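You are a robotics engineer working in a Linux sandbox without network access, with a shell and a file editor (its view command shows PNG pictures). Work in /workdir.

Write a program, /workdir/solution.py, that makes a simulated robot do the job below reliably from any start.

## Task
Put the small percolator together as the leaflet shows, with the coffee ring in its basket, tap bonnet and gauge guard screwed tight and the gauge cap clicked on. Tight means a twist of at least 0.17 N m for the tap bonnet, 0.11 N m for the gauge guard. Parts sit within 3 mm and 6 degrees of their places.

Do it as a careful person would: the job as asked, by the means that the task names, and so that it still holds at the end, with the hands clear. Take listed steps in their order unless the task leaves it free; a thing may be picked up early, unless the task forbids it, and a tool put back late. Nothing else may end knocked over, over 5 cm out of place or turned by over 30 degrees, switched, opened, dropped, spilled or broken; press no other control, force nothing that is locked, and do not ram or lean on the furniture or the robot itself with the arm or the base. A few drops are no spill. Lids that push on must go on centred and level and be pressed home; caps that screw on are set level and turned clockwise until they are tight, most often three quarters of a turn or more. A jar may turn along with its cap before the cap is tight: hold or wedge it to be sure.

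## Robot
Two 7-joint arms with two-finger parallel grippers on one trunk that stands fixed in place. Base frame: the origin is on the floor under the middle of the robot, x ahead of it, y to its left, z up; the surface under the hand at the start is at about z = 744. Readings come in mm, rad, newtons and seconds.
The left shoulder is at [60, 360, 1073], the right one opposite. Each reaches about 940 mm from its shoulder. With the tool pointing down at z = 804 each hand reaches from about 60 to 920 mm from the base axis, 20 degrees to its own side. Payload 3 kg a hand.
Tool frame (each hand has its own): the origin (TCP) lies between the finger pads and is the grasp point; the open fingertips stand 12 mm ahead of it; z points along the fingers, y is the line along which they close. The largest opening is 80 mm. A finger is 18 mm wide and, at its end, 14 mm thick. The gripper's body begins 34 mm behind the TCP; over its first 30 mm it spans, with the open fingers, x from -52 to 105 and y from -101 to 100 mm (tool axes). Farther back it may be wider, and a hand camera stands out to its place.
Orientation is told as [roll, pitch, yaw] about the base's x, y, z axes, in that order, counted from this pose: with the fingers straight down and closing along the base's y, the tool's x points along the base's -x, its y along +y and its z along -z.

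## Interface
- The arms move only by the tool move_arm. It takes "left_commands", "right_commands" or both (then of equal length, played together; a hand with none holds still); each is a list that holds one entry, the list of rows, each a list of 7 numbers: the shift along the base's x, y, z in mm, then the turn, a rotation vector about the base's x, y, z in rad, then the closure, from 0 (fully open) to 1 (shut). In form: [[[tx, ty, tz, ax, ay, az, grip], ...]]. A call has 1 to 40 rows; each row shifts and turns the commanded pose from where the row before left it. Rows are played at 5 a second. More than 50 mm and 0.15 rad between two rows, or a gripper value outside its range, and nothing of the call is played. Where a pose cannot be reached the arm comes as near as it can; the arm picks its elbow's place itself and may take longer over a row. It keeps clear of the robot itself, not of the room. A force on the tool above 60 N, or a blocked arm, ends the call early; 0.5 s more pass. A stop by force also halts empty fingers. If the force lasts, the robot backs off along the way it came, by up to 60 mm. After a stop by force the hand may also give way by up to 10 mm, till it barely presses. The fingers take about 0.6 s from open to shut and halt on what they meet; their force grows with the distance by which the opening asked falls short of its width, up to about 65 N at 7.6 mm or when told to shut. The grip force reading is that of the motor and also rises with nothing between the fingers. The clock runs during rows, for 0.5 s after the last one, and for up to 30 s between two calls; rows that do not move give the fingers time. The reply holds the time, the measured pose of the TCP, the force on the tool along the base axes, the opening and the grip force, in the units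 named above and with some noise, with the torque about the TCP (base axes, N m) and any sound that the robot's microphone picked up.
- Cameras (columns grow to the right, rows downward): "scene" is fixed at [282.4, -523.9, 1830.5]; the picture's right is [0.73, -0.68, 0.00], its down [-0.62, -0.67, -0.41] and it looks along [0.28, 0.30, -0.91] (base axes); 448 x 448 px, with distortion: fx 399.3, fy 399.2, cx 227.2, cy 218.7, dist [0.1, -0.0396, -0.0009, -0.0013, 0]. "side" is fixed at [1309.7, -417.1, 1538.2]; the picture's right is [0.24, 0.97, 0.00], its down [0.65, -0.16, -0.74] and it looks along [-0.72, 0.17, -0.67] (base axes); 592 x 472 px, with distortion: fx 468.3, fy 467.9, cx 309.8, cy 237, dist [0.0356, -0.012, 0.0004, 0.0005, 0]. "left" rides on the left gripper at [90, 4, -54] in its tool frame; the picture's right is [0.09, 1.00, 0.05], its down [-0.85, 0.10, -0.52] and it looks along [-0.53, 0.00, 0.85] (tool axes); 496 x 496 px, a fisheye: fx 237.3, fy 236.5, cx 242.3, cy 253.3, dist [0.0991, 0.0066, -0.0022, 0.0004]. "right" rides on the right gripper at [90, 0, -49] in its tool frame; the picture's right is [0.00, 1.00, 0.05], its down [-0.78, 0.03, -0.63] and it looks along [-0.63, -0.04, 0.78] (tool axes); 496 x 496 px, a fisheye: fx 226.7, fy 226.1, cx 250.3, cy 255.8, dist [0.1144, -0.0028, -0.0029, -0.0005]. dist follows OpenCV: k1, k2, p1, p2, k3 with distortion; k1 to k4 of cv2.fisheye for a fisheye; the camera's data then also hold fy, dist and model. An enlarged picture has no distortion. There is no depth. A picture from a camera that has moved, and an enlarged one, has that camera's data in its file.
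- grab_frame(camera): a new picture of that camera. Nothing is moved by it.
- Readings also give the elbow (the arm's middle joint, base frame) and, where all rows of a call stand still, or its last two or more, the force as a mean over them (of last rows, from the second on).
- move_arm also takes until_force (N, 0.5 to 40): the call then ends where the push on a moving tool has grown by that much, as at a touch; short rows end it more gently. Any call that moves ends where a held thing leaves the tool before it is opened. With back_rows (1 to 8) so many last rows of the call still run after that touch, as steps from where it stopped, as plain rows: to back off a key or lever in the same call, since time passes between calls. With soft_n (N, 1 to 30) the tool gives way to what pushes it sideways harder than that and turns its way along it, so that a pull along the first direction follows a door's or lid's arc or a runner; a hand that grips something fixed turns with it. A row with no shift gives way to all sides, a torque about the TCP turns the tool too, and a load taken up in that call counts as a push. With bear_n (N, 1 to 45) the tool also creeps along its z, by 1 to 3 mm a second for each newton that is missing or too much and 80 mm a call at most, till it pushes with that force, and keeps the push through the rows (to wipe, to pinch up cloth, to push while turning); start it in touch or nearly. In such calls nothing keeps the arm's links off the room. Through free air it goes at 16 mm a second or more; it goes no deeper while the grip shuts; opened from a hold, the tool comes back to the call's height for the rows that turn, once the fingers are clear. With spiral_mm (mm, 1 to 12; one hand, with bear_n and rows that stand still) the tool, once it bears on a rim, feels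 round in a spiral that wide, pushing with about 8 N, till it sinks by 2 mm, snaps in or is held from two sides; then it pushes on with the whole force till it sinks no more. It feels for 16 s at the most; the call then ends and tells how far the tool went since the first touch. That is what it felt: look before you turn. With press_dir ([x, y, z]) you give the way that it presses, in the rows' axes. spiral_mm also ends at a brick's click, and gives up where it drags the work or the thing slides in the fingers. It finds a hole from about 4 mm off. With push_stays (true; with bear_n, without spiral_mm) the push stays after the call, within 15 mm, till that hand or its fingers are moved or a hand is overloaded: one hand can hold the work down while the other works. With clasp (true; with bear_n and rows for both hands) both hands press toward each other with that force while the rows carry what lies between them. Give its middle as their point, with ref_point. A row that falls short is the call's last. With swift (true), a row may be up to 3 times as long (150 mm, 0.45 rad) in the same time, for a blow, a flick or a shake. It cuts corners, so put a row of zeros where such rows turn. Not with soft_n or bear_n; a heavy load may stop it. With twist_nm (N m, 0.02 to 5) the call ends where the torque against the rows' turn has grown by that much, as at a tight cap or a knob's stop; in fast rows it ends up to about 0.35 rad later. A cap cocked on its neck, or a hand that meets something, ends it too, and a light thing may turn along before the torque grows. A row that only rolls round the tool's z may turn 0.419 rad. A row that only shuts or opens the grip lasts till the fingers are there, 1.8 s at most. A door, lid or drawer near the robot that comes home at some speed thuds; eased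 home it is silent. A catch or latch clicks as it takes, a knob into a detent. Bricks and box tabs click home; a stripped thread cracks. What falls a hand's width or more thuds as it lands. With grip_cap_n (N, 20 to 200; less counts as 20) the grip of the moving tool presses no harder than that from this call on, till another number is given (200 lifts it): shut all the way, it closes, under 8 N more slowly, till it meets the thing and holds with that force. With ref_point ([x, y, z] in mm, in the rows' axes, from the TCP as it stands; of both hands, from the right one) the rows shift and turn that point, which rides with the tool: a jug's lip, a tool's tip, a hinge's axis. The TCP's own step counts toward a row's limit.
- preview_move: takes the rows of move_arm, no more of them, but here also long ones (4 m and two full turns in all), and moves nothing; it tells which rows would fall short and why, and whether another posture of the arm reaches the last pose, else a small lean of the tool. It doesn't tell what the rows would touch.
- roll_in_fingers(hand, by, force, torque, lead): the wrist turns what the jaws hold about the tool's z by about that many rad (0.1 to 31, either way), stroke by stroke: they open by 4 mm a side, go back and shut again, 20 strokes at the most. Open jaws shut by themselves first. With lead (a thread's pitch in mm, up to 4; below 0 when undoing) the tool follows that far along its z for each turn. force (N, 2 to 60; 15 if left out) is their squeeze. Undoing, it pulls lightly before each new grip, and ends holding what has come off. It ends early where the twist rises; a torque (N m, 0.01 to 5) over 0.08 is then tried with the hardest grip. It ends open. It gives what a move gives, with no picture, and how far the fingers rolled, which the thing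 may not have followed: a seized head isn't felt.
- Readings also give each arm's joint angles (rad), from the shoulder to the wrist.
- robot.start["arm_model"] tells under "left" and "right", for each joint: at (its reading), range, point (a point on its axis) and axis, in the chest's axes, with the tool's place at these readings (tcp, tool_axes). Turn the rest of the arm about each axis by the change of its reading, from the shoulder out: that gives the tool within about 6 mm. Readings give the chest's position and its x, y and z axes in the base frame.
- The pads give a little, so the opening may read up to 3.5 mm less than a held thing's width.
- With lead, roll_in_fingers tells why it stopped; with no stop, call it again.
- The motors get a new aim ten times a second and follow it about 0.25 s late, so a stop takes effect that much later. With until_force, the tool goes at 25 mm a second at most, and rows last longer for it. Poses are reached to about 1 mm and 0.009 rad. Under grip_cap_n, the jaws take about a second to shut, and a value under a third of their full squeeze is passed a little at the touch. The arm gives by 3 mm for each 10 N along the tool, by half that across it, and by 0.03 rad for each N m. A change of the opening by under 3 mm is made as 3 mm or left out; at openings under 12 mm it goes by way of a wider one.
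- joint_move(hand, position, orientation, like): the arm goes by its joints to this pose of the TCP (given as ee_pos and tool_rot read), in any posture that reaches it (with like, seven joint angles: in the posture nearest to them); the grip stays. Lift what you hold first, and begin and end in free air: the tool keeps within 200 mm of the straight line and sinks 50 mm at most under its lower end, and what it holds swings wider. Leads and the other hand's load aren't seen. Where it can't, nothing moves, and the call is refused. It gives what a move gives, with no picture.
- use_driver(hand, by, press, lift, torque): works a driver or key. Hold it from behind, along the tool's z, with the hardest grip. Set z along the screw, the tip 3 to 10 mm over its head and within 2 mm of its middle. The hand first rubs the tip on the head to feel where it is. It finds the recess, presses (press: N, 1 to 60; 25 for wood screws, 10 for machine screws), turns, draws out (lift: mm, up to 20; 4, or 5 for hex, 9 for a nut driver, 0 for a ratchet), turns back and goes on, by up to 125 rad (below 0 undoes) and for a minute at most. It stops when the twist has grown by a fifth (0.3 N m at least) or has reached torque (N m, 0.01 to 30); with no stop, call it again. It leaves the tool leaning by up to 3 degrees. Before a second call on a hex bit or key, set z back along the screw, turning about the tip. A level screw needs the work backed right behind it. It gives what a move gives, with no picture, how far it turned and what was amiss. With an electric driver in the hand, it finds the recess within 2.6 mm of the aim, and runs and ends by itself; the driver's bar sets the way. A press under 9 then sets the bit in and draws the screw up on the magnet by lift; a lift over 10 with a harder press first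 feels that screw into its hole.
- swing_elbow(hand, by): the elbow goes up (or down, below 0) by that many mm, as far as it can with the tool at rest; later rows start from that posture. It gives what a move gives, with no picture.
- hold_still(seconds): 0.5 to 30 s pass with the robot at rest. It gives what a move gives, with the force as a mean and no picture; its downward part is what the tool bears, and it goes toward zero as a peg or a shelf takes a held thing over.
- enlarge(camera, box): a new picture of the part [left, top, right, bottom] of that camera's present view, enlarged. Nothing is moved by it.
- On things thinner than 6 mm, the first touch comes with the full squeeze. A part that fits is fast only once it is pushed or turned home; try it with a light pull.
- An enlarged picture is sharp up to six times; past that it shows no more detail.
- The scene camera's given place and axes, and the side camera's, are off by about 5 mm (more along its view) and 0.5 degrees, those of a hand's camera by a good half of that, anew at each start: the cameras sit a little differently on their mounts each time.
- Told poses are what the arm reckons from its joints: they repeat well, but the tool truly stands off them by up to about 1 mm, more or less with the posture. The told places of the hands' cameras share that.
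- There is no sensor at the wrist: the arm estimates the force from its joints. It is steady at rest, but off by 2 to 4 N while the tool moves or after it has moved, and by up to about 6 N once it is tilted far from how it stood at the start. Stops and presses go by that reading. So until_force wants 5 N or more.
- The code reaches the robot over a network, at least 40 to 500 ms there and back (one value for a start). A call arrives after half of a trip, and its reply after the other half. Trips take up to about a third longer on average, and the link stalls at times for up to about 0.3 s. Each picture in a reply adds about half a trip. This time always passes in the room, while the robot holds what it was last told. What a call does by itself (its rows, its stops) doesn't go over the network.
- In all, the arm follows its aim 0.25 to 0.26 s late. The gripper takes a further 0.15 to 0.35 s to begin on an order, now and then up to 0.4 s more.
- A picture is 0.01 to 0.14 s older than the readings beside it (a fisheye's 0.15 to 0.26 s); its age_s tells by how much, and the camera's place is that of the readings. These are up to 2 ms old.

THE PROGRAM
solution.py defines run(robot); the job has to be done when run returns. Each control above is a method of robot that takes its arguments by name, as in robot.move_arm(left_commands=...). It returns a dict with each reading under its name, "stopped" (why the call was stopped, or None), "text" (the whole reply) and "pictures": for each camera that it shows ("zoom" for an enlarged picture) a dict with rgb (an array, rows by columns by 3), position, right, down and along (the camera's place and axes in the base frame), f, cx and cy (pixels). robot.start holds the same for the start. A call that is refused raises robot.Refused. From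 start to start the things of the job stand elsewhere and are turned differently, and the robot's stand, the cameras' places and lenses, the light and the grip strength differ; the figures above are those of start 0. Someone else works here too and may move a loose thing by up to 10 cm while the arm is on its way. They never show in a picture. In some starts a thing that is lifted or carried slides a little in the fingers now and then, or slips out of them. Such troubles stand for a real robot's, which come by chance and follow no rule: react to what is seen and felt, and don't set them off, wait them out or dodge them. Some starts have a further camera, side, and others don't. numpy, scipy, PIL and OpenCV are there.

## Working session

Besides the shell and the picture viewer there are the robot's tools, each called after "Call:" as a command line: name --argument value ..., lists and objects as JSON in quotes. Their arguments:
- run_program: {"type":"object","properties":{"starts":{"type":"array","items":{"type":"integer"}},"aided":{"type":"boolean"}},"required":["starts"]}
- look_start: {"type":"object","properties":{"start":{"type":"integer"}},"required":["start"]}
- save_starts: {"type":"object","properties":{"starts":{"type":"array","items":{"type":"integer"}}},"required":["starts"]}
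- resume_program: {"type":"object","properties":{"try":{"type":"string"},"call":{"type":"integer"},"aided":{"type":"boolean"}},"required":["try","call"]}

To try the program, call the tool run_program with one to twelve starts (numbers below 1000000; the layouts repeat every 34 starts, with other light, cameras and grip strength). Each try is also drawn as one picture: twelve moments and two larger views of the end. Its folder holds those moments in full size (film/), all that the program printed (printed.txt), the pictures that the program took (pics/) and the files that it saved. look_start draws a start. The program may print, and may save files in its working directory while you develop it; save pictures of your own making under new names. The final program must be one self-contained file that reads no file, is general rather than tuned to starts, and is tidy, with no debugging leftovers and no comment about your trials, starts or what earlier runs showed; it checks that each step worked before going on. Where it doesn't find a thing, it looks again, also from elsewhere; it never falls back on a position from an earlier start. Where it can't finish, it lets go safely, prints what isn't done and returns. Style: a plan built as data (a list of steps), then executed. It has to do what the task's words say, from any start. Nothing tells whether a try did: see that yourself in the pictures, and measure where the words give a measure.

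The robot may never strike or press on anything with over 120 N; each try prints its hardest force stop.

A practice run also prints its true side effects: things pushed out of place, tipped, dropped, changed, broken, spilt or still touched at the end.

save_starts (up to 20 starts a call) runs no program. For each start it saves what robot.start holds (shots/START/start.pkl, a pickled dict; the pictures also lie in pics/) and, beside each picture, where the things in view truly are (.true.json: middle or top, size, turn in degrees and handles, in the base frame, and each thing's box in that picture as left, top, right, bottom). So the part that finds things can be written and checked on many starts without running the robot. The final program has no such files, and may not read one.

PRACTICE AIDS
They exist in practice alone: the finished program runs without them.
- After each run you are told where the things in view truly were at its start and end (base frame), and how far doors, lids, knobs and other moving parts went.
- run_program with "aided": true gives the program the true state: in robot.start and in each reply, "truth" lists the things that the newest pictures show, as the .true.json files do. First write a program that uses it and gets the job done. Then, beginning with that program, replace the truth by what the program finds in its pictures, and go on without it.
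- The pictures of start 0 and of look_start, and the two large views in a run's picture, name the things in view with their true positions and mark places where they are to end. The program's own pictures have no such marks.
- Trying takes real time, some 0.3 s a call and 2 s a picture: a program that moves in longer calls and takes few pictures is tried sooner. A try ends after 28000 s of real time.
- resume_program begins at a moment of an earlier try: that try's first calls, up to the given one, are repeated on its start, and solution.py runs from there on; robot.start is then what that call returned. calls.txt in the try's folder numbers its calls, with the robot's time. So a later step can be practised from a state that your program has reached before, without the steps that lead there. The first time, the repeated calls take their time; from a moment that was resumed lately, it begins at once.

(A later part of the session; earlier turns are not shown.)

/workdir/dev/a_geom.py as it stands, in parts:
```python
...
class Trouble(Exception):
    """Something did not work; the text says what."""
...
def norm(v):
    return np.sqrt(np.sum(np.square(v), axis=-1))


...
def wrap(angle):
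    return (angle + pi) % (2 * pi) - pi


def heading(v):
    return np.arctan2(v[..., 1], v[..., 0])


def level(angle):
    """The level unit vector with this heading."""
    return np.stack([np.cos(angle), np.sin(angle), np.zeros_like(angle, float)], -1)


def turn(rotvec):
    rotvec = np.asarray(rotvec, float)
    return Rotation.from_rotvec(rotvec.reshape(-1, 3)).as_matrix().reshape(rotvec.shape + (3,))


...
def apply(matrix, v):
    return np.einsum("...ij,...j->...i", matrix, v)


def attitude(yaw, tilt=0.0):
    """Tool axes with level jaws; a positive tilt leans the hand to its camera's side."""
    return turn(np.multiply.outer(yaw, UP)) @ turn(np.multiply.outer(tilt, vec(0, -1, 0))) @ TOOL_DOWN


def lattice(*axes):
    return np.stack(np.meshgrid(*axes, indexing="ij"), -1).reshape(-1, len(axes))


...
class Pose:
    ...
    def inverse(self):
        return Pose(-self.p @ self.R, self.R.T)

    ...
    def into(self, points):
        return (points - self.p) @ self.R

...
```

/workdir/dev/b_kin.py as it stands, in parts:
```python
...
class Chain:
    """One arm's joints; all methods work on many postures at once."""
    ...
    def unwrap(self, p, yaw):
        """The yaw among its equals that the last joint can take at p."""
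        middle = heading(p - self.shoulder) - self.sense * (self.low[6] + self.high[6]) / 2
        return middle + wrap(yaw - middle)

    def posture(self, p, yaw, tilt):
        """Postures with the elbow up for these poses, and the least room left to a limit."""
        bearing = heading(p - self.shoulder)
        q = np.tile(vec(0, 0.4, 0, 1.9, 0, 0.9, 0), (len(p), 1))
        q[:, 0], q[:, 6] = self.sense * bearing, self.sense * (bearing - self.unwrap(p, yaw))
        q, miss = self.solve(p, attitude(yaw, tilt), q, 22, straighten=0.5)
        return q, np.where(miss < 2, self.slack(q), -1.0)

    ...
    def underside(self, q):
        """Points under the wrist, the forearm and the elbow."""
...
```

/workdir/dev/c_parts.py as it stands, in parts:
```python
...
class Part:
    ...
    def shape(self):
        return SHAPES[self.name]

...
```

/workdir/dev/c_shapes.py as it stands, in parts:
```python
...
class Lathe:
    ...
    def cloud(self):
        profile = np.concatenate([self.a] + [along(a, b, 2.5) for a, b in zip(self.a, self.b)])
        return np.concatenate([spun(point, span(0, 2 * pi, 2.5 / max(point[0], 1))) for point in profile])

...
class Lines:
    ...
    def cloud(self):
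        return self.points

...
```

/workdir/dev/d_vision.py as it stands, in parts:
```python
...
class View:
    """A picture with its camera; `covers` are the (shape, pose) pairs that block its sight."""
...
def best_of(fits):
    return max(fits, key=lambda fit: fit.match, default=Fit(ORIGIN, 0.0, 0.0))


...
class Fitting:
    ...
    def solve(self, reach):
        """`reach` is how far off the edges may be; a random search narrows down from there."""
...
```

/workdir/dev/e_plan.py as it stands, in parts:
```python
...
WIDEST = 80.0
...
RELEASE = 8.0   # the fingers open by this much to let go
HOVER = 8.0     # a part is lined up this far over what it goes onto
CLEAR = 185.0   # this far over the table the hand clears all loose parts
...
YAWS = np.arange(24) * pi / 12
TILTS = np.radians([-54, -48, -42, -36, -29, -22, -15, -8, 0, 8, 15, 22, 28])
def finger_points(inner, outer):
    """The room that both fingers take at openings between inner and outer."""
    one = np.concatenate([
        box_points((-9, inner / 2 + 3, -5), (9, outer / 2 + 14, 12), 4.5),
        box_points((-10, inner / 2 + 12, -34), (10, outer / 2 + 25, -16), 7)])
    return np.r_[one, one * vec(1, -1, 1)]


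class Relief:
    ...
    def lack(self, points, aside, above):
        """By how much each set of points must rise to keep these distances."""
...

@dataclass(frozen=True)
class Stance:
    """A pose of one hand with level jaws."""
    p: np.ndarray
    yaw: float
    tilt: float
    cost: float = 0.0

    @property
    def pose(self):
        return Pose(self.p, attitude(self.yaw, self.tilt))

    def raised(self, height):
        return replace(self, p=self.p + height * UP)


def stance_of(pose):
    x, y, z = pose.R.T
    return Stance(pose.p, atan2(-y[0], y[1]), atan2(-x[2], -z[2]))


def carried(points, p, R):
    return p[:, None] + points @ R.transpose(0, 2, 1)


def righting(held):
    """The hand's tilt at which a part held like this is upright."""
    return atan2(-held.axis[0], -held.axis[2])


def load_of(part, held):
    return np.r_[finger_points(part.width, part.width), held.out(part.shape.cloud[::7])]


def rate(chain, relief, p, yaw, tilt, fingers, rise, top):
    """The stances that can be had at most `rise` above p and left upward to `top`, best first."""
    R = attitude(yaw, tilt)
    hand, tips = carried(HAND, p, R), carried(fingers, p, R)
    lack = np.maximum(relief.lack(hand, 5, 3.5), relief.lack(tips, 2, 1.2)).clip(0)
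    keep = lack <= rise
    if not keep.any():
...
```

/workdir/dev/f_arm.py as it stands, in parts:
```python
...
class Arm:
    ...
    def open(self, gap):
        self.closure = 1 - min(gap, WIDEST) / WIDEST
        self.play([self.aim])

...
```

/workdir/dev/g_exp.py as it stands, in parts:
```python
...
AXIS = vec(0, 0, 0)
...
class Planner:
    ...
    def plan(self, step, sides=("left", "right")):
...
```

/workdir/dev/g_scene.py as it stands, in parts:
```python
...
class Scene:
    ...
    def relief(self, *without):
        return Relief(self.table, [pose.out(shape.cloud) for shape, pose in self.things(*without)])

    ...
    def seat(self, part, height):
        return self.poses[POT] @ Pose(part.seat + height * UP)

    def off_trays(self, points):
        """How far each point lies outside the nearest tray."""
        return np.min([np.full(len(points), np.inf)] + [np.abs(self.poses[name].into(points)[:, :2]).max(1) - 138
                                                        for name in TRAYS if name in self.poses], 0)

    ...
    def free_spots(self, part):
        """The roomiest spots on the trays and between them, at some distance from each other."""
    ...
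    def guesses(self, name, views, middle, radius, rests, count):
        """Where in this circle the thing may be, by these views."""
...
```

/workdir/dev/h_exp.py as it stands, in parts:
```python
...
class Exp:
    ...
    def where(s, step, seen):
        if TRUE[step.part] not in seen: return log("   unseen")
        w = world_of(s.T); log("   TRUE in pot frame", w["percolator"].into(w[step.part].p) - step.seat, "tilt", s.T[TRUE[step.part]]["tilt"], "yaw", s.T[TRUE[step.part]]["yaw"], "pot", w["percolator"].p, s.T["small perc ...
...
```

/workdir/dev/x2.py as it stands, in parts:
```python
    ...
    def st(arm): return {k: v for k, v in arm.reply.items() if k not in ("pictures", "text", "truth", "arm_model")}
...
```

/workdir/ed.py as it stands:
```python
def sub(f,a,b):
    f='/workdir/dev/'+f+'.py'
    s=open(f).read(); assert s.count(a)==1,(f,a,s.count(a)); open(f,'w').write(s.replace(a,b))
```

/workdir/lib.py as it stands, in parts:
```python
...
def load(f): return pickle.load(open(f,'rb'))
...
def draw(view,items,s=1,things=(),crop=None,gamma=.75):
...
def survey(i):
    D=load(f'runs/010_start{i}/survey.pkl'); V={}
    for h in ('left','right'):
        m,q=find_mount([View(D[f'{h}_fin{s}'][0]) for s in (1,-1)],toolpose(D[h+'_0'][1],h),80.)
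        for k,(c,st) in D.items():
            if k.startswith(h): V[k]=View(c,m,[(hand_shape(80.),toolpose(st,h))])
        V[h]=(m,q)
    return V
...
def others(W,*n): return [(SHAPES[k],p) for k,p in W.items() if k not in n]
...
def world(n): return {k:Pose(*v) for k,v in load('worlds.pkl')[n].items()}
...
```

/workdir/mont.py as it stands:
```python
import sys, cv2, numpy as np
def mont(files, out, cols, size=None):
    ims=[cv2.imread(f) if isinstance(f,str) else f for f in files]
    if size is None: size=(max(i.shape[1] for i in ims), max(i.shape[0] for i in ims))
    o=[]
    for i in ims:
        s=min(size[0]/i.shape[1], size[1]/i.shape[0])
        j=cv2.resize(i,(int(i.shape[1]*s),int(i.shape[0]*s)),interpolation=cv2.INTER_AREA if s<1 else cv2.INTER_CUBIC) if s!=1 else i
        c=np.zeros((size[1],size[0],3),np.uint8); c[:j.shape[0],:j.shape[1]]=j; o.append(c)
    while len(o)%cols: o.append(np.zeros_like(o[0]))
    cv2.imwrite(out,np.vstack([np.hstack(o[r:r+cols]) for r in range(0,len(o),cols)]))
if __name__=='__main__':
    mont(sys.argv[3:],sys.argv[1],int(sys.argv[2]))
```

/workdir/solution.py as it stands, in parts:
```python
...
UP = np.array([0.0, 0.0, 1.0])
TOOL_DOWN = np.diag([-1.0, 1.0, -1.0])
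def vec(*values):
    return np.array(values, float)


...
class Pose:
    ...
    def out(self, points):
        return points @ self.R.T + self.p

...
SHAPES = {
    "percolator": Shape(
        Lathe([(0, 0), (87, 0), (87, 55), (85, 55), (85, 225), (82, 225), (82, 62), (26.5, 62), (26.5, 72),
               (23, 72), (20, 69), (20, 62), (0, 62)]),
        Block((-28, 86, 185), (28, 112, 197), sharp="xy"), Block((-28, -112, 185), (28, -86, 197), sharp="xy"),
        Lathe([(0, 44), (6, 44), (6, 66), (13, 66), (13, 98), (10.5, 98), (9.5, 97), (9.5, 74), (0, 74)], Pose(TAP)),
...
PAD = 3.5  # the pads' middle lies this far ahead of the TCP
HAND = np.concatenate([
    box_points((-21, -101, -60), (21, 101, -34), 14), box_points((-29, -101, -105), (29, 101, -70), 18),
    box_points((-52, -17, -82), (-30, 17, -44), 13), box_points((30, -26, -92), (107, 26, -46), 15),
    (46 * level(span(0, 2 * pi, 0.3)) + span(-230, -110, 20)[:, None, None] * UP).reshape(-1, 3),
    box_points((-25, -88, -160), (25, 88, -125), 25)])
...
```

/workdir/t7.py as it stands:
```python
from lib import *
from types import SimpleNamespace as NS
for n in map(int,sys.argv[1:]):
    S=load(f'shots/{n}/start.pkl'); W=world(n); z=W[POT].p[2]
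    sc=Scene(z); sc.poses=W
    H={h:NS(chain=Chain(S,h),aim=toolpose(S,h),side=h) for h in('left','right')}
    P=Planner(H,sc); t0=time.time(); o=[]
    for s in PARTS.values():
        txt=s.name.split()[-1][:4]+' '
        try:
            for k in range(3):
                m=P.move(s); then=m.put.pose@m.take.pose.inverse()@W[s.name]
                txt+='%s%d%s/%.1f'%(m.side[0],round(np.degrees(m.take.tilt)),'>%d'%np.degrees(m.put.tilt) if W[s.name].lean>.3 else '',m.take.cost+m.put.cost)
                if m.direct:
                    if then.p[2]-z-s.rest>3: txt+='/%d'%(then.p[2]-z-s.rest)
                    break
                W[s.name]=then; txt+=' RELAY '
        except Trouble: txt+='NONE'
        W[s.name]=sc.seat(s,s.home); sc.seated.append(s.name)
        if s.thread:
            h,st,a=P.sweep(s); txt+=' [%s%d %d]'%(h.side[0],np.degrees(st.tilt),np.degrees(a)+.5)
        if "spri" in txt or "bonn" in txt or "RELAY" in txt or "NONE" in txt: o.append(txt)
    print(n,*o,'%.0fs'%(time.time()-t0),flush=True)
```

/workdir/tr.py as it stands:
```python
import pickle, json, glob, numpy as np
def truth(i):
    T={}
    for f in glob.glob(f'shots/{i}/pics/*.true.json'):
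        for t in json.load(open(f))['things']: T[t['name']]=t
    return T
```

```bash
cd /workdir && export OMP_NUM_THREADS=1 OPENBLAS_NUM_THREADS=1 && python - <<'E'
from ed import sub
sub('a_geom','''def upright(p''','''def fallen(pose):
    return pose.lean > rad(25)


def upright(p''')
E
(timeout 560 python t7.py $(seq 0 2 33) > v/o0 2>&1 & timeout 560 python t7.py $(seq 1 2 33) > v/o1 2>&1; wait; cat v/o0 v/o1)
```

```text
0 spri r8/5.5/46 spri r22/6.8/6 bonn l22/5.0 [l28 80] 11s
2 spri l0/4.8/44 spri l22/5.4/6 bonn l22/4.1 [r28 80] 10s
4 spri r-8/6.7/46 cup l0/0.0 RELAY r22/4.2 spri l0/0.1 RELAY r22/5.8/6 bonn l8>-3/0.3 RELAY r-48>43/13.1 [r22 55] 42s
6 spri l0/5.6/44 spri l22/7.2 bonn l22>-71/16.1 [l28 80] 21s
8 spri l0/6.4/44 spri r22/7.8/6 bonn l28/5.8 [r28 80] 10s
10 spri r0/8.2/40 spri r22/5.9/6 bonn l-8>3/0.2 RELAY l-48>43/11.9 [r28 75] 19s
12 spri l8/6.1/46 spri l28/8.4/4 bonn l-8>3/0.2 RELAY l-48>43/12.9 [r28 80] 21s
14 spri l0/6.7/40 spri r22/6.8/6 bonn l0>-11/1.0 RELAY r-48>44/12.1 [r28 75] 21s
16 spri l0/6.9/44 spri r22/8.9 bonn l0>-11/1.8 RELAY l-48>44/12.0 [l22 75] 21s
18 spri l8/6.8/45 spri l22/5.6/6 bonn l-42>47/12.6 [l28 80] 10s
20 spri r-15/7.5/49 spri r22/6.5/6 bonn l28/4.6 [l28 80] 9s
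22 spri l0/2.5 RELAY r8/5.3/46 spri l22/6.1/6 bonn l22/4.2 [r28 80] 34s
24 spri l0/4.9/44 spri l22/5.1/6 bonn l-54>49/15.9 [l28 85] 22s
26 spri r-15/7.4/49 spri l22/6.4/6 bonn l22/4.6 [l28 80] 12s
28 spri l-8/6.0/46 spri l22/5.8/6 bonn l22/4.0 [l28 80] 13s
30 spri r-15/7.3/49 spri r22/5.4/6 bonn r22/3.9 [r28 80] 9s
32 spri l0/7.0/40 spri l22/7.7 bonn l22/4.7 [r22 75] 10s
1 spri l8/6.1/46 spri l22/6.9/6 bonn l22/5.0 [r28 80] 10s
3 spri l-8/3.1 RELAY r0/5.1/44 spri l22/7.3/6 bonn l-42>50/13.5 [l28 80] 34s
5 spri l8/8.9/42 spri l22/5.4/6 bonn l22/3.9 [l28 80] 12s
7 spri NONE cup l0/0.7 RELAY r22/3.8 spri r22/7.0/3 bonn r-8>3/0.5 RELAY r-48>43/10.7 [r28 80] 22s
9 spri r-8/7.5/46 spri r22/7.0 bonn r-8>3/0.6 RELAY r-48>43/11.7 [r28 85] 20s
11 spri r-36/15.4/58 spri l22/6.8/6 bonn r22/4.6 [l28 80] 10s
13 spri l-8/6.2/46 spri l22/6.0/6 bonn l-42>47/12.7 [l28 85] 12s
15 spri l8/5.6/46 spri l22/5.8/6 bonn l-48>41/11.7 [r28 80] 10s
17 spri r0/6.5/44 spri l22/7.7 bonn l-54>49/16.8 [r28 80] 23s
19 spri l22/10.5/57 spri l22/6.4/6 bonn l22/4.6 [l28 80] 10s
21 spri l8/6.3/46 spri l22/6.2/3 bonn l22/3.9 [l28 80] 9s
23 spri r0/7.3/40 spri r22/6.7/6 bonn l-48>54/17.7 [r22 75] 17s
25 spri NONE spri l-15/1.4 RELAY r22/5.5/6 bonn r22/4.5 [r28 60] 30s
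27 spri r-15/6.8/48 spri r22/6.0/6 bonn r22/4.4 [l28 75] 11s
29 spri r22/11.7/54 spri r22/6.1/6 bonn r28>-75/17.9 [r22 75] 20s
31 spri r0/7.4/40 spri r22/6.1/6 bonn r22/4.9 [r22 70] 10s
33 spri r8/6.9/46 spri l22/7.5 bonn l-54>49/15.9 [r28 85] 18s
```

```bash
cd /workdir && export OMP_NUM_THREADS=1 OPENBLAS_NUM_THREADS=1 && cat > t23.py <<'E'
from lib import *
for n in (7,25):
    S=load(f'shots/{n}/start.pkl'); W=world(n); z=W[POT].p[2]; sc=Scene(z); sc.poses=W; P=PARTS['pump stem']; W[P.name]=sc.seat(P,P.home)
    part=PARTS['stem spring']; pose=W[part.name]; relief=sc.relief(part.name)
    print(n,pose.p,z,sc.off_trays(pose.p[None]),W['leaflet'].into(pose.p),W[POT].p-pose.p)
    for h in ('left','right'):
        ch=Chain(S,h)
        if n==7 and h=='left': print(ch.low,ch.high)
        for t in (-60,-54,-48,-42,-36,-29,-22,-15,-8,8,15,22,28,32):
            yaw=np.arange(72)*pi/36; tilt=np.full(72,rad(t)); R=attitude(yaw,tilt)
            p=pose.p+(part.bite+8.5*np.cos(tilt)+8.85*abs(np.sin(tilt)))[:,None]*UP-PAD*R[...,2]
            lh=relief.lack(carried(HAND,p,R),5,3.5); lf=relief.lack(carried(finger_points(17.7,33.7),p,R),2,1.2)
            q,s=ch.posture(p,yaw,tilt); s2=ch.posture(np.c_[p[:,:2],np.full(72,z+185)],yaw,tilt)[1]; la=relief.lack(ch.underside(q),14,5)
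            k=s>0
            if k.any():
                i=np.flatnonzero(k)[np.argmin(np.maximum.reduce([lh,lf,la+7])[k])]
                print('  ',h,t,'n',k.sum(),'maxslack %.2f'%s.max(),'yaw %.0f hand %.0f fing %.0f arm %.0f slack %.2f %.2f'%(np.degrees(yaw[i]),lh[i],lf[i],la[i],s[i],s2[i]),q[i])
E
python t23.py
```

```text
7 [840. -60. 744.] 744.0 [18.83] [-109.89   71.19   -0.04] [ -95.07 -284.18    0.  ]
[-2.86 -1.73 -2.86  0.1  -2.86 -0.58 -3.65] [2.86 1.73 2.86 3.04 2.86 3.12 2.08]
   left -60 n 4 maxslack 0.07 yaw 170 hand 55 fing 30 arm 37 slack 0.01 0.47 [ 0.64  1.58 -0.56  0.61 -0.86  0.09 -1.57]
   left -54 n 7 maxslack 0.13 yaw 145 hand 39 fing 21 arm 28 slack 0.05 0.04 [ 0.4   1.55  0.29  0.73  0.1  -0.05 -3.6 ]
   left -48 n 7 maxslack 0.16 yaw 145 hand 30 fing 13 arm 5 slack 0.03 0.07 [ 0.47  1.5   0.11  0.74  0.31  0.08 -3.62]
   left -42 n 6 maxslack 0.13 yaw 145 hand 20 fing 10 arm -13 slack 0.11 0.19 [ 0.49  1.48  0.03  0.71  0.25  0.22 -3.5 ]
   right -60 n 19 maxslack 0.49 yaw 140 hand 49 fing 24 arm -9 slack 0.08 0.45 [ 0.52  1.45 -0.01  0.68 -1.25  1.02 -1.19]
   right -54 n 20 maxslack 0.49 yaw 140 hand 39 fing 21 arm -23 slack 0.11 0.44 [ 0.51  1.42 -0.01  0.71 -1.14  0.98 -1.26]
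   right -48 n 19 maxslack 0.51 yaw 140 hand 30 fing 13 arm -36 slack 0.11 0.41 [ 0.49  1.4  -0.01  0.71 -1.01  0.94 -1.36]
   right -42 n 18 maxslack 0.52 yaw 140 hand 20 fing 10 arm -49 slack 0.10 0.38 [ 0.48  1.4  -0.    0.7  -0.87  0.93 -1.46]
   right -36 n 18 maxslack 0.53 yaw 140 hand 16 fing 5 arm -60 slack 0.05 0.33 [ 0.46  1.42 -0.    0.65 -0.73  0.94 -1.58]
   right -29 n 17 maxslack 0.53 yaw 145 hand 11 fing 1 arm -74 slack 0.11 0.34 [ 0.44  1.38 -0.    0.71 -0.58  0.87 -1.76]
   right -22 n 15 maxslack 0.42 yaw 150 hand 8 fing -2 arm -89 slack 0.05 0.28 [ 0.42  1.4  -0.    0.65 -0.4   0.9  -1.98]
   right -15 n 11 maxslack 0.20 yaw 170 hand 4 fing 5 arm -106 slack 0.06 0.27 [ 0.39  1.39 -0.    0.66 -0.18  0.87 -2.48]
   right 15 n 14 maxslack 0.20 yaw 350 hand 15 fing 5 arm -106 slack 0.06 0.27 [ 0.39  1.39 -0.    0.66 -0.18  0.87  0.67]
   right 22 n 21 maxslack 0.42 yaw 0 hand 29 fing 18 arm -85 slack 0.37 0.53 [ 0.38  1.25 -0.01  0.97 -0.25  0.57  0.57]
   right 28 n 23 maxslack 0.52 yaw 15 hand 35 fing 36 arm 3 slack 0.52 0.69 [ 0.37  1.21 -0.01  1.12 -0.13  0.33  0.22]
   right 32 n 24 maxslack 0.53 yaw 325 hand 48 fing 2 arm -67 slack 0.15 0.38 [ 0.44  1.36 -0.    0.75 -0.66  0.85  1.45]
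25 [ 869. -115.  734.] 734.0 [36.49] [-155.73  -62.2    -0.08] [ -98.85 -153.24    0.  ]
   right -60 n 18 maxslack 0.40 yaw 140 hand 175 fing -2 arm -17 slack 0.02 0.45 [ 0.43  1.51 -0.01  0.62 -1.28  0.95 -1.23]
   right -54 n 18 maxslack 0.41 yaw 140 hand 172 fing -2 arm -30 slack 0.04 0.43 [ 0.42  1.48 -0.01  0.64 -1.15  0.91 -1.32]
   right -48 n 17 maxslack 0.41 yaw 140 hand 181 fing -2 arm -43 slack 0.03 0.41 [ 0.41  1.47 -0.01  0.63 -1.01  0.89 -1.43]
   right -42 n 15 maxslack 0.45 yaw 200 hand 178 fing -2 arm 175 slack 0.34 0.32 [ 0.26  1.28  0.07  1.15  0.07 -0.02 -3.31]
   right -36 n 15 maxslack 0.46 yaw 205 hand 169 fing -2 arm 160 slack 0.10 0.15 [ 0.27  1.27  0.06  1.1   0.26  0.16 -3.55]
   right -29 n 14 maxslack 0.43 yaw 210 hand 131 fing -2 arm 115 slack 0.04 0.10 [ 0.28  1.28  0.02  1.01  0.27  0.37 -3.61]
   right -22 n 12 maxslack 0.28 yaw 210 hand 87 fing -2 arm 91 slack 0.15 0.18 [ 0.28  1.33  0.    0.86  0.16  0.58 -3.49]
   right 22 n 16 maxslack 0.28 yaw 15 hand 155 fing -2 arm 85 slack 0.28 0.49 [ 0.3   1.32 -0.    0.88 -0.02  0.55  0.05]
   right 28 n 20 maxslack 0.42 yaw 15 hand 166 fing -2 arm 102 slack 0.42 0.62 [ 0.3   1.28 -0.    1.02 -0.04  0.36  0.07]
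   right 32 n 21 maxslack 0.46 yaw 15 hand 169 fing -2 arm 114 slack 0.46 0.69 [ 0.3   1.27 -0.01  1.07 -0.05  0.24  0.08]
```

```bash
cd /workdir && export OMP_NUM_THREADS=1 OPENBLAS_NUM_THREADS=1 && cp -r dev dev_old1 && python - <<'E'
from ed import sub
sub('a_geom','''def attitude(yaw, tilt=0.0):
    """Tool axes with level jaws; a positive tilt leans the hand to its camera's side."""
    return turn(np.multiply.outer(yaw, UP)) @ turn(np.multiply.outer(tilt, vec(0, -1, 0))) @ TOOL_DOWN
''','''def attitude(angles):
    """The tool's axes for (yaw, roll, tilt); the tilt leans the hand to its camera's side."""
    return Rotation.from_euler("ZXY", angles * vec(1, 1, -1)).as_matrix() @ TOOL_DOWN
''')
sub('b_kin','def posture(self, p, yaw, tilt):','def posture(self, p, angles):')
sub('b_kin','self.unwrap(p, yaw))\n        q, miss = self.solve(p, attitude(yaw, tilt)','self.unwrap(p, angles[:, 0]))\n        q, miss = self.solve(p, attitude(angles)')
s=open('dev/e_plan.py').read()
a=s.index('@dataclass(frozen=True)\nclass Stance')
s=s[:a]+'''@dataclass(frozen=True)
class Stance:
    """A pose of one hand, and how awkward it is."""
    p: np.ndarray
    yaw: float
    roll: float = 0.0
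    tilt: float = 0.0
    cost: float = 0.0

    @property
    def angles(self):
        return vec(self.yaw, self.roll, self.tilt)

    @cached_property
    def pose(self):
        return Pose(self.p, attitude(self.angles))

    def shifted(self, shift):
        return replace(self, p=self.p + shift)


def stance_of(pose):
    return Stance(pose.p, *Rotation.from_matrix(pose.R @ TOOL_DOWN).as_euler("ZXY") * (1, 1, -1))


def righting(held):
    """The hand's roll and tilt at which a part held like this is upright."""
    x, y, z = held.axis
    return np.arcsin(y), atan2(-x, -z)


def load_of(part, held):
    return np.r_[finger_points(part.width, part.width), held.out(part.shape.cloud[::7])]


def carried(points, p, R):
    return p[:, None] + points @ R.transpose(0, 2, 1)


def rate(chain, relief, p, angles, fingers, rise, top):
    """The stances that can be had at most `rise` above p and left upward to `top`, best first."""
    R = attitude(angles)
    hand, tips = carried(HAND, p, R), carried(fingers, p, R)
    lack = np.maximum(relief.lack(hand, 5, 3.5), relief.lack(tips, 2, 1.2)).clip(0)
    keep = (lack <= rise) & (norm(p - chain.shoulder) < 1050)
    if not keep.any():
        return []
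    cramped = ((relief.lack(hand, 14, 9) > lack).astype(float) + (relief.lack(hand, 9, 5) > lack)
               + 1.5 * (relief.lack(tips, 5, 0) > lack + 3))[keep]
    p, angles, lack = (p + lack[:, None] * UP)[keep], angles[keep], lack[keep]
    angles[:, 0] = chain.unwrap(p, angles[:, 0])
    q, slack = chain.posture(p, angles)
    high = np.c_[p[:, :2], np.maximum(p[:, 2] + 30, np.broadcast_to(top, keep.shape)[keep])]
    slack = np.minimum(slack, chain.posture(high, angles)[1] + 0.04)
    arm = chain.underside(q)
    fine = (slack > 0.08) & (relief.lack(arm, 14, 5) <= 0)
    across = (0.3 - p[:, 1] / chain.shoulder[1]).clip(0)
    cost = (cramped + (relief.lack(arm, 30, 30) > 0) + (norm(angles[:, 1:] * (2, 1)) / rad(20)) ** 2
            + 4 * lack / (rise + 2) + 2 * (1 - slack / 0.4).clip(0) ** 2
            + 0.03 * q[:, 6] ** 2 + 0.5 * q[:, 4] ** 2 + 2 * across ** 2)
    return [Stance(p[i], *angles[i], cost[i]) for i in np.argsort(cost) if fine[i]]


def arch(heights):
    """The lowest profile without dips that lies over all these heights."""
    n = np.arange(len(heights))
    i, j, k = n[:, None, None], n[None, :, None], n[None, None, :]
    chord = heights[i] + (heights[j] - heights[i]) * (k - i) / np.maximum(j - i, 1)
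    return np.where((i <= k) & (k <= j), chord, -np.inf).max((0, 1))


def route(chain, relief, start, goal, load):
    """Stances that lead up from start, over everything and down to goal, or None."""
    first, last = (replace(end, yaw=chain.unwrap(end.p, end.yaw)).angles for end in (start, goal))
    count = 2 + int(max(norm(goal.p - start.p) / 32, norm(last - first) / 0.12))
    share, angles = np.linspace(0, 1, count), np.linspace(first, last, count)
    R, points = attitude(angles), np.r_[HAND, load]
    for margin, pull in ((26, 0), (26, 70), (26, -70), (14, 0), (14, 70), (14, 140), (9, 40)):
        p = np.linspace(start.p, goal.p, count)
        p -= (pull * np.sin(pi * share))[:, None] * level(heading(p - chain.shoulder))
        lack = np.maximum(relief.lack(carried(points, p, R), margin, margin), 0)
        p[:, 2] += np.maximum.reduce([np.r_[0, lack[:-1]], lack, np.r_[lack[1:], 0]])
        for _ in range(3):
            p[:, 2] = arch(p[:, 2])
            q, slack = chain.posture(p, angles)
            lack = relief.lack(chain.underside(q), margin, margin).clip(0)
            p[:, 2] += 1.5 * lack
            if slack.min() < 0.02 or not lack.any():
                break
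        if slack.min() >= 0.02 and not lack.any():
            return [Stance(place, *turned) for place, turned in zip(p, angles)] + [goal]
    return None


'''
open('dev/e_plan.py','w').write(s)
E
cat > dev/h_planner.py <<'E'
# ---------------------------------------------------------------- choosing hands and stances

@dataclass(frozen=True)
class Move:
    hand: "Hand"
    take: Stance
    put: Stance
    held: Pose    # the part in the tool's frame
    direct: bool  # to the part's seat, and not to a spot from which it is taken anew

    @property
    def cost(self):
        return self.take.cost + self.put.cost + 0.15 * abs(self.take.yaw - self.put.yaw)

    @property
    def end(self):
        return self.put.pose @ self.held


class Planner:
    def __init__(self, hands, scene):
        self.hands, self.scene = hands, scene

    def room(self, part):
        """The relief without the part and what lies within it on its seat."""
        within = [name for name in self.scene.seated if PARTS[name].seat is part.seat
                  and (part.seat is not AXIS or name == part.onto) and not part.aside]
        return self.scene.relief(part.name, *within)

    def grips(self, hand, part, pose, relief, angles, rise, offset=0.0):
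        """The stances in which the part lies between the pads, `offset` off their middle."""
        R, (yaw, _, tilt) = attitude(angles), angles.T
        height = part.bite + 8.5 * np.cos(tilt) + 8.85 * np.abs(np.sin(tilt))
        if fallen(pose):
            height[:] = min(part.bite + 8, part.shape.height - 3)
        p = pose.p + height[:, None] * pose.axis + part.aside * R[..., 1] - PAD * R[..., 2] + offset * level(yaw)
        fingers = finger_points(part.width, part.width + part.play)
        return rate(hand.chain, relief, p, angles, fingers, rise, self.scene.table + CLEAR)

    def takes(self, hand, part, pose, relief, rolls):
        if fallen(pose):
            return self.grips(hand, part, pose, relief, lattice(heading(pose.axis) + vec(0, pi), rolls, TILTS), 8)
        rise, offsets = (part.shape.height - part.bite - 5.5, (0, -4.5, 4.5)) if part.shape.size < 15 else (3, (0,))
        return [replace(take, cost=take.cost + abs(offset) / 2) for offset in offsets for roll in rolls
                for take in self.grips(hand, part, pose, relief, lattice(YAWS, [roll], TILTS), rise, offset)]

    def puts(self, hand, part, held, relief):
        """The stances in which the held part is on its seat."""
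        roll, tilt = righting(held)
        if not -rad(80) < tilt < rad(55):
            return []
        angles = lattice(YAWS, [roll], [tilt])
        p = self.scene.seat(part, part.rest).p - apply(attitude(angles), held.p)
        top = p[:, 2] + (RIM if part.seat is AXIS else part.entry) + 25 - part.rest
        return rate(hand.chain, relief, p, angles, finger_points(part.width, part.width + RELEASE), part.drop, top)

    def rests(self, hand, part, held, relief, spots):
        """The stances in which the held part stands, or else lies, on one of the spots."""
        roll, tilt = righting(held)
        for lean in [0] + [sign * rad(lean) for lean, _ in part.shape.lying[:1] for sign in (1, -1)]:
            angles = np.tile(lattice(YAWS, [roll], [wrap(tilt + lean)]), (len(spots), 1))
            R = attitude(angles)
            p = np.repeat(spots, len(YAWS), 0) - apply(R, held.out(part.shape.middle)) * (1, 1, 0)
            p -= (held.out(part.shape.cloud) @ R[0, 2]).min() * UP
            fingers = finger_points(part.width, part.width + part.play)
            stances = rate(hand.chain, relief, p, angles, fingers, 3, p[:, 2] + 80)
            if stances:
                return stances
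        return []

    def options(self, part, pose, direct, rolls=(0.0,)):
        """Moves that take the part from this pose: the best for each way to end, best first."""
        relief, room, moves, tries = self.scene.relief(part.name), self.room(part), [], {}
        spots = None if direct else self.scene.free_spots(part)
        for hand in self.hands:
            groups = {}
            for take in self.takes(hand, part, pose, room if self.scene.at_seat(part, pose) else relief, rolls):
                held = take.pose.inverse() @ pose
                groups.setdefault((*np.rint(20 * held.axis), *np.rint(held.p / 3)), []).append((take, held))
            for group in groups.values():
                held = group[0][1]
                puts = self.puts(hand, part, held, room) if direct else self.rests(hand, part, held, relief, spots)
                moves += [Move(hand, take, put, held, direct) for take, held in group[:5] for put in puts]
        for move in sorted(moves, key=lambda move: move.cost):
            end = move.end
            kind = (*np.rint(end.out(part.shape.middle)[:2] / 50), *np.rint(1.2 * end.axis), direct and move.take.tilt)
            if tries.setdefault(kind, 0) < 6:
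                over = move.put.shifted((self.scene.seat(part, part.entry + HOVER).p[2] - end.p[2] if direct else 30) * UP)
                way = route(move.hand.chain, relief, move.take.shifted(30 * UP), over, load_of(part, move.held))
                tries[kind] += 6 if way else 1
                yield from [move] if way else []

    def move(self, part):
        """The best move to the part's seat, or to a spot from which that is much easier."""
        pose = self.scene.poses[part.name]
        for rolls in ([0], [-7, 7], [-14, 14], [-20, 20]):
            rolls = np.radians(rolls)
            plans = [(move.cost, move) for move in islice(self.options(part, pose, True), rolls[0] == 0)]
            if not plans or plans[0][0] > 15:
                plans += [(move.cost + onward.cost + 4, move)
                          for move in islice(self.options(part, pose, False, rolls), 20 if fallen(pose) else 6)
                          for onward in islice(self.options(part, move.end, True), 1)]
            if plans:
                return min(plans, key=lambda plan: plan[0])[1]
        raise Trouble(f"neither hand can bring the {part.name} to its place")

    def sweep(self, part):
        """The hand, its first stance and the angle for the longest stroke that screws the part on."""
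        pose, room, step, sweeps = self.scene.seat(part, part.home + 1.5), self.room(part), pi / 36, []
        for hand in self.hands:
            for tilt in TILTS[np.abs(TILTS) < rad(31)]:
                run = []
                stances = self.grips(hand, part, pose, room, lattice(np.arange(72) * step, [0], [tilt]), 0.5)
                for stance in sorted(stances, key=lambda stance: stance.yaw):
                    run = (run[-24:] if run and stance.yaw - run[-1].yaw < 1.5 * step else []) + [stance]
                    worth = len(run) - 1.5 * np.mean([one.cost for one in run]) - norm(hand.aim.p - stance.p) / 150
                    sweeps += [(worth, hand, stance, stance.yaw - run[0].yaw)] if len(run) > 3 else []
        if not sweeps:
            raise Trouble(f"no hand has room to turn the {part.name}")
        return max(sweeps, key=lambda sweep: sweep[0])[1:]

    def lookout(self, point, height, tried=()):
        """A hand and a stance at this height from which it sees the point, away from the eyes tried."""
        relief, choices = self.scene.relief(), []
        grid = lattice(YAWS, [0], np.radians([0, -15]), np.radians([0, 15, 28, 40]))
        angles, slant = grid[:, :3], UP - np.tan(grid[:, 3:]) * level(grid[:, 0])
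        for hand in self.hands:
            bracket = attitude(angles) @ hand.bracket.p
            p = point + (self.scene.table + height + bracket[:, 2:] - point[2]) * slant - bracket
            for stance in rate(hand.chain, relief, p, angles, finger_points(0, WIDEST), 0, p[:, 2]):
                eye = stance.pose.out(hand.bracket.p)
                cost = (stance.cost + 2.5 * norm((eye - point)[:2]) / (eye - point)[2] + norm(stance.p - hand.aim.p) / 300
                        + 0.5 * abs(stance.yaw - hand.chain.unwrap(hand.aim.p, hand.stance.yaw))
                        + 6 * sum(max(0, 1 - norm((eye - other)[:2]) / 220) for other in tried))
                choices.append((cost, hand, stance))
        if not choices:
            raise Trouble("no hand can look there")
        return min(choices, key=lambda choice: choice[0])[1:]


E
sed -i 's/Planner(H,sc)/Planner(list(H.values()),sc)/; s/m.side\[0\]/m.hand.side[0]+("~%d~"%np.degrees(m.take.roll) if m.take.roll else "")/' t7.py; sed -i 's/rolls\[0\] == 0)\]/int(rolls[0] == 0))]/' dev/h_planner.py
(timeout 560 python t7.py 7 4 11 > v/o0 2>&1 & timeout 560 python t7.py 25 22 29 > v/o1 2>&1; wait; cat v/o0 v/o1)
```

```text
Traceback (most recent call last):
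  File "/workdir/t7.py", line 12, in <module>
    m=P.move(s); then=m.put.pose@m.take.pose.inverse()@W[s.name]
  File "dev/h_planner.py", line 98, in move
    plans = [(move.cost, move) for move in islice(self.options(part, pose, True), int(rolls[0] == 0))]
                                           ~~~~~~^^^^^^^^^^^^^^^^^^^^^^^^^^^^^^^^^^^^^^^^^^^^^^^^^^^^
  File "dev/h_planner.py", line 77, in options
    for take in self.takes(hand, part, pose, room if self.scene.at_seat(part, pose) else relief, rolls):
                                                     ^^^^^^^^^^^^^^^^^^
AttributeError: 'Scene' object has no attribute 'at_seat'
Traceback (most recent call last):
  File "/workdir/t7.py", line 12, in <module>
    m=P.move(s); then=m.put.pose@m.take.pose.inverse()@W[s.name]
  File "dev/h_planner.py", line 98, in move
    plans = [(move.cost, move) for move in islice(self.options(part, pose, True), int(rolls[0] == 0))]
                                           ~~~~~~^^^^^^^^^^^^^^^^^^^^^^^^^^^^^^^^^^^^^^^^^^^^^^^^^^^^
  File "dev/h_planner.py", line 77, in options
    for take in self.takes(hand, part, pose, room if self.scene.at_seat(part, pose) else relief, rolls):
                                                     ^^^^^^^^^^^^^^^^^^
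AttributeError: 'Scene' object has no attribute 'at_seat'
```

```bash
cd /workdir && export OMP_NUM_THREADS=1 OPENBLAS_NUM_THREADS=1 && python - <<'E'
from ed import sub
sub('g_scene','''    def off_trays(self''','''    def at_seat(self, part, pose):
        return norm(self.seat(part, 0).into(pose.p)[:2]) < 12 and pose.p[2] > self.table + 50

    def off_trays(self''')
E
(timeout 560 python t7.py 7 4 11 > v/o0 2>&1 & timeout 560 python t7.py 25 22 29 > v/o1 2>&1; wait; cat v/o0 v/o1)
```

```text
7 spri r~-7~-15/7.9 RELAY r0/4.8/44 cup l0/0.7 RELAY r22/3.8 spri r22/7.0/3 bonn r-8>3/0.5 RELAY r-48>44/10.7 [r28 80] 36s
4 spri r-8/6.7/46 cup l0/0.0 RELAY r22/4.2 spri l0/0.1 RELAY r22/5.8/6 bonn l8>-3/0.3 RELAY r-48>43/13.1 [r22 55] 36s
11 spri l15/4.3 RELAY r8/5.3/46 spri l22/6.8/6 bonn r22/4.6 [l28 80] 23s
25 spri NONE spri l-15/1.4 RELAY r22/5.5/6 bonn r22/4.5 [r28 60] 26s
22 spri l0/2.4 RELAY r8/5.3/46 spri l22/6.1/6 bonn l22/4.2 [r28 80] 31s
29 spri r22/11.6/54 spri r22/6.1/6 bonn r28>-75/17.9 [r22 75] 17s
```

```bash
cd /workdir && export OMP_NUM_THREADS=1 OPENBLAS_NUM_THREADS=1 && cat > t23.py <<'E'
from lib import *
for n in (25,):
    S=load(f'shots/{n}/start.pkl'); W=world(n); z=W[POT].p[2]; sc=Scene(z); sc.poses=W; P=PARTS['pump stem']; W[P.name]=sc.seat(P,P.home)
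    part=PARTS['stem spring']; pose=W[part.name]; relief=sc.relief(part.name)
    ch=Chain(S,'right')
    A=np.radians(lattice(np.arange(0,360,7.5),np.arange(-21,22,3.5),np.arange(-42,30,3.5))); R=attitude(A); tilt=A[:,2]
    p=pose.p+(part.bite+8.5*np.cos(tilt)+8.85*abs(np.sin(tilt)))[:,None]*UP-PAD*R[...,2]
    lh=np.concatenate([relief.lack(carried(HAND,p[i:i+1000],R[i:i+1000]),5,3.5) for i in range(0,len(p),1000)]); k=lh<12; A,R,p,lh=A[k],R[k],p[k],lh[k]
    lf=relief.lack(carried(finger_points(17.7,33.7),p,R),2,1.2)
    q,s=ch.posture(p+np.maximum(lh,lf).clip(0)[:,None]*UP,A); s2=ch.posture(np.c_[p[:,:2],np.full(len(p),z+185)],A)[1]; la=relief.lack(ch.underside(q),14,5)
    for i in np.argsort(-s+(la>0)*.15+(np.maximum(lh,lf)>7)*.1)[:25]: print(np.degrees(A[i]),'hand %.0f fing %.0f arm %.0f slack %.2f %.2f'%(lh[i],lf[i],la[i],s[i],s2[i]),q[i])
E
python t23.py
```

```text
[217.5  21.  -21. ] hand 10 fing 9 arm 85 slack 0.39 0.35 [ 0.31  1.26 -0.02  0.99 -0.43  0.44 -3.21]
[127.5 -14.  -42. ] hand 2 fing 5 arm -49 slack 0.13 0.43 [ 0.39  1.4  -0.01  0.73 -0.94  0.82 -1.14]
[127.5 -17.5 -42. ] hand 5 fing 7 arm -53 slack 0.22 0.48 [ 0.38  1.35 -0.01  0.82 -1.01  0.75 -1.03]
[217.5  14.  -17.5] hand -4 fing 5 arm 77 slack 0.27 0.23 [ 0.31  1.32 -0.    0.87 -0.2   0.59 -3.38]
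[210.  21. -21.] hand 10 fing 9 arm 79 slack 0.34 0.53 [ 0.32  1.28 -0.01  0.94 -0.51  0.52 -3.03]
[210.   14.  -17.5] hand -4 fing 5 arm 74 slack 0.22 0.40 [ 0.31  1.34 -0.    0.82 -0.27  0.64 -3.2 ]
[217.5  21.  -17.5] hand 9 fing 9 arm 78 slack 0.32 0.35 [ 0.32  1.29 -0.01  0.92 -0.42  0.55 -3.22]
[210.   10.5 -17.5] hand -11 fing 4 arm 74 slack 0.20 0.35 [ 0.31  1.35 -0.    0.8  -0.17  0.66 -3.27]
[217.5  17.5 -17.5] hand 2 fing 7 arm 78 slack 0.30 0.29 [ 0.31  1.3  -0.01  0.9  -0.31  0.57 -3.3 ]
[217.5  10.5 -17.5] hand -11 fing 4 arm 76 slack 0.19 0.18 [ 0.3   1.34 -0.    0.83 -0.1   0.63 -3.45]
[120.  -21.  -24.5] hand 2 fing 9 arm 77 slack 0.29 0.51 [ 0.33  1.31 -0.01  0.89 -0.63  0.6  -1.21]
[120. -21. -42.] hand 12 fing 9 arm -55 slack 0.14 0.42 [ 0.4   1.39 -0.01  0.74 -0.99  0.84 -0.92]
[127.5 -21.  -42. ] hand 12 fing 9 arm 26 slack 0.29 0.53 [ 0.37  1.31 -0.01  0.89 -1.07  0.69 -0.93]
[292.5  21.   10.5] hand 10 fing 9 arm 74 slack 0.28 0.41 [ 0.31  1.31 -0.01  0.88 -0.27  0.59  1.72]
[202.5  21.  -21. ] hand 10 fing 9 arm 74 slack 0.28 0.48 [ 0.33  1.31 -0.01  0.88 -0.55  0.62 -2.88]
[120. -21. -28.] hand 3 fing 9 arm 55 slack 0.27 0.50 [ 0.34  1.32 -0.01  0.87 -0.72  0.64 -1.13]
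[292.5  21.   14. ] hand -3 fing 9 arm 75 slack 0.27 0.33 [ 0.32  1.31 -0.01  0.87 -0.37  0.61  1.81]
[285.   21.    3.5] hand -6 fing 9 arm 75 slack 0.26 0.38 [ 0.3   1.32 -0.    0.86 -0.13  0.6   1.72]
[277.5  21.    0. ] hand -1 fing 9 arm 75 slack 0.26 0.28 [ 0.3   1.32 -0.    0.86 -0.1   0.6   1.82]
[202.5  14.  -17.5] hand -4 fing 5 arm 71 slack 0.16 0.38 [ 0.32  1.37 -0.    0.76 -0.32  0.71 -3.04]
[225.  21. -14.] hand 7 fing 9 arm 76 slack 0.25 0.19 [ 0.32  1.31 -0.01  0.88 -0.36  0.59 -3.39]
[210.   21.  -17.5] hand 9 fing 9 arm 73 slack 0.25 0.46 [ 0.33  1.32 -0.01  0.85 -0.47  0.64 -3.06]
[285.  21.   7.] hand -4 fing 9 arm 73 slack 0.25 0.31 [ 0.31  1.32 -0.    0.85 -0.23  0.62  1.81]
[120.  -21.  -31.5] hand 5 fing 9 arm 30 slack 0.25 0.48 [ 0.36  1.33 -0.01  0.85 -0.81  0.68 -1.07]
[225.   21.  -17.5] hand 9 fing 9 arm 83 slack 0.24 0.18 [ 0.31  1.28 -0.01  0.97 -0.34  0.48 -3.41]
```

```bash
cd /workdir && export OMP_NUM_THREADS=1 OPENBLAS_NUM_THREADS=1 && python - <<'E'
from ed import sub
sub('h_planner','lattice(YAWS, [roll], TILTS), rise','lattice(FINE_YAWS if roll else YAWS, [roll], TILTS), rise')
sub('h_planner','lattice(np.arange(72) * step, [0]','lattice(FINE_YAWS, [0]')
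sub('h_planner','self.room(part), pi / 36, []','self.room(part), FINE_YAWS[1], []')
sub('e_plan','YAWS = np.arange(24) * pi / 12\n','YAWS, FINE_YAWS = np.arange(24) * pi / 12, np.arange(72) * pi / 36\n')
E
timeout 560 python t7.py 25
```

```text
25 spri r~-14~-42/21.6 RELAY r0/4.8/44 spri l-15/1.4 RELAY r22/5.5/6 bonn r22/4.5 [r28 60] 42s
```

```bash
cd /workdir && export OMP_NUM_THREADS=1 OPENBLAS_NUM_THREADS=1 && cat > t24.py <<'E'
from lib import *
ims=[]
for i in (0,1,12):
    V=survey(i); W=world(i); S=Scene(W[POT].p[2]); S.poses=W; st=load(f'shots/{i}/start.pkl'); F=View(st['pictures']['scene']); H=[V['left_0'],V['right_0'],V['left_1']]
    x=best_of(S.fit('leaflet',p,H,14) for p in S.guesses('leaflet',H+[F],vec(850,100),480,STANDING,8)); print(x.match,x.pose.p,W['leaflet'].p)
    ims+=[draw(v,[(SHAPES['leaflet'],x.pose)],2,others(W,'leaflet'),crop=15) for v in (V['left_0'],V['left_1'],F)]
mont(ims,'v/a.png',3,(420,300))
E
python t24.py
```

```text
0.3618429899215698 [897.96 -79.52 743.85] [931.01  80.65 744.03]
0.3333016335964203 [944.21  91.62 735.08] [942.7   90.99 735.04]
0.38668256998062134 [832.45  93.71 733.02] [838.89  93.27 733.03]
```

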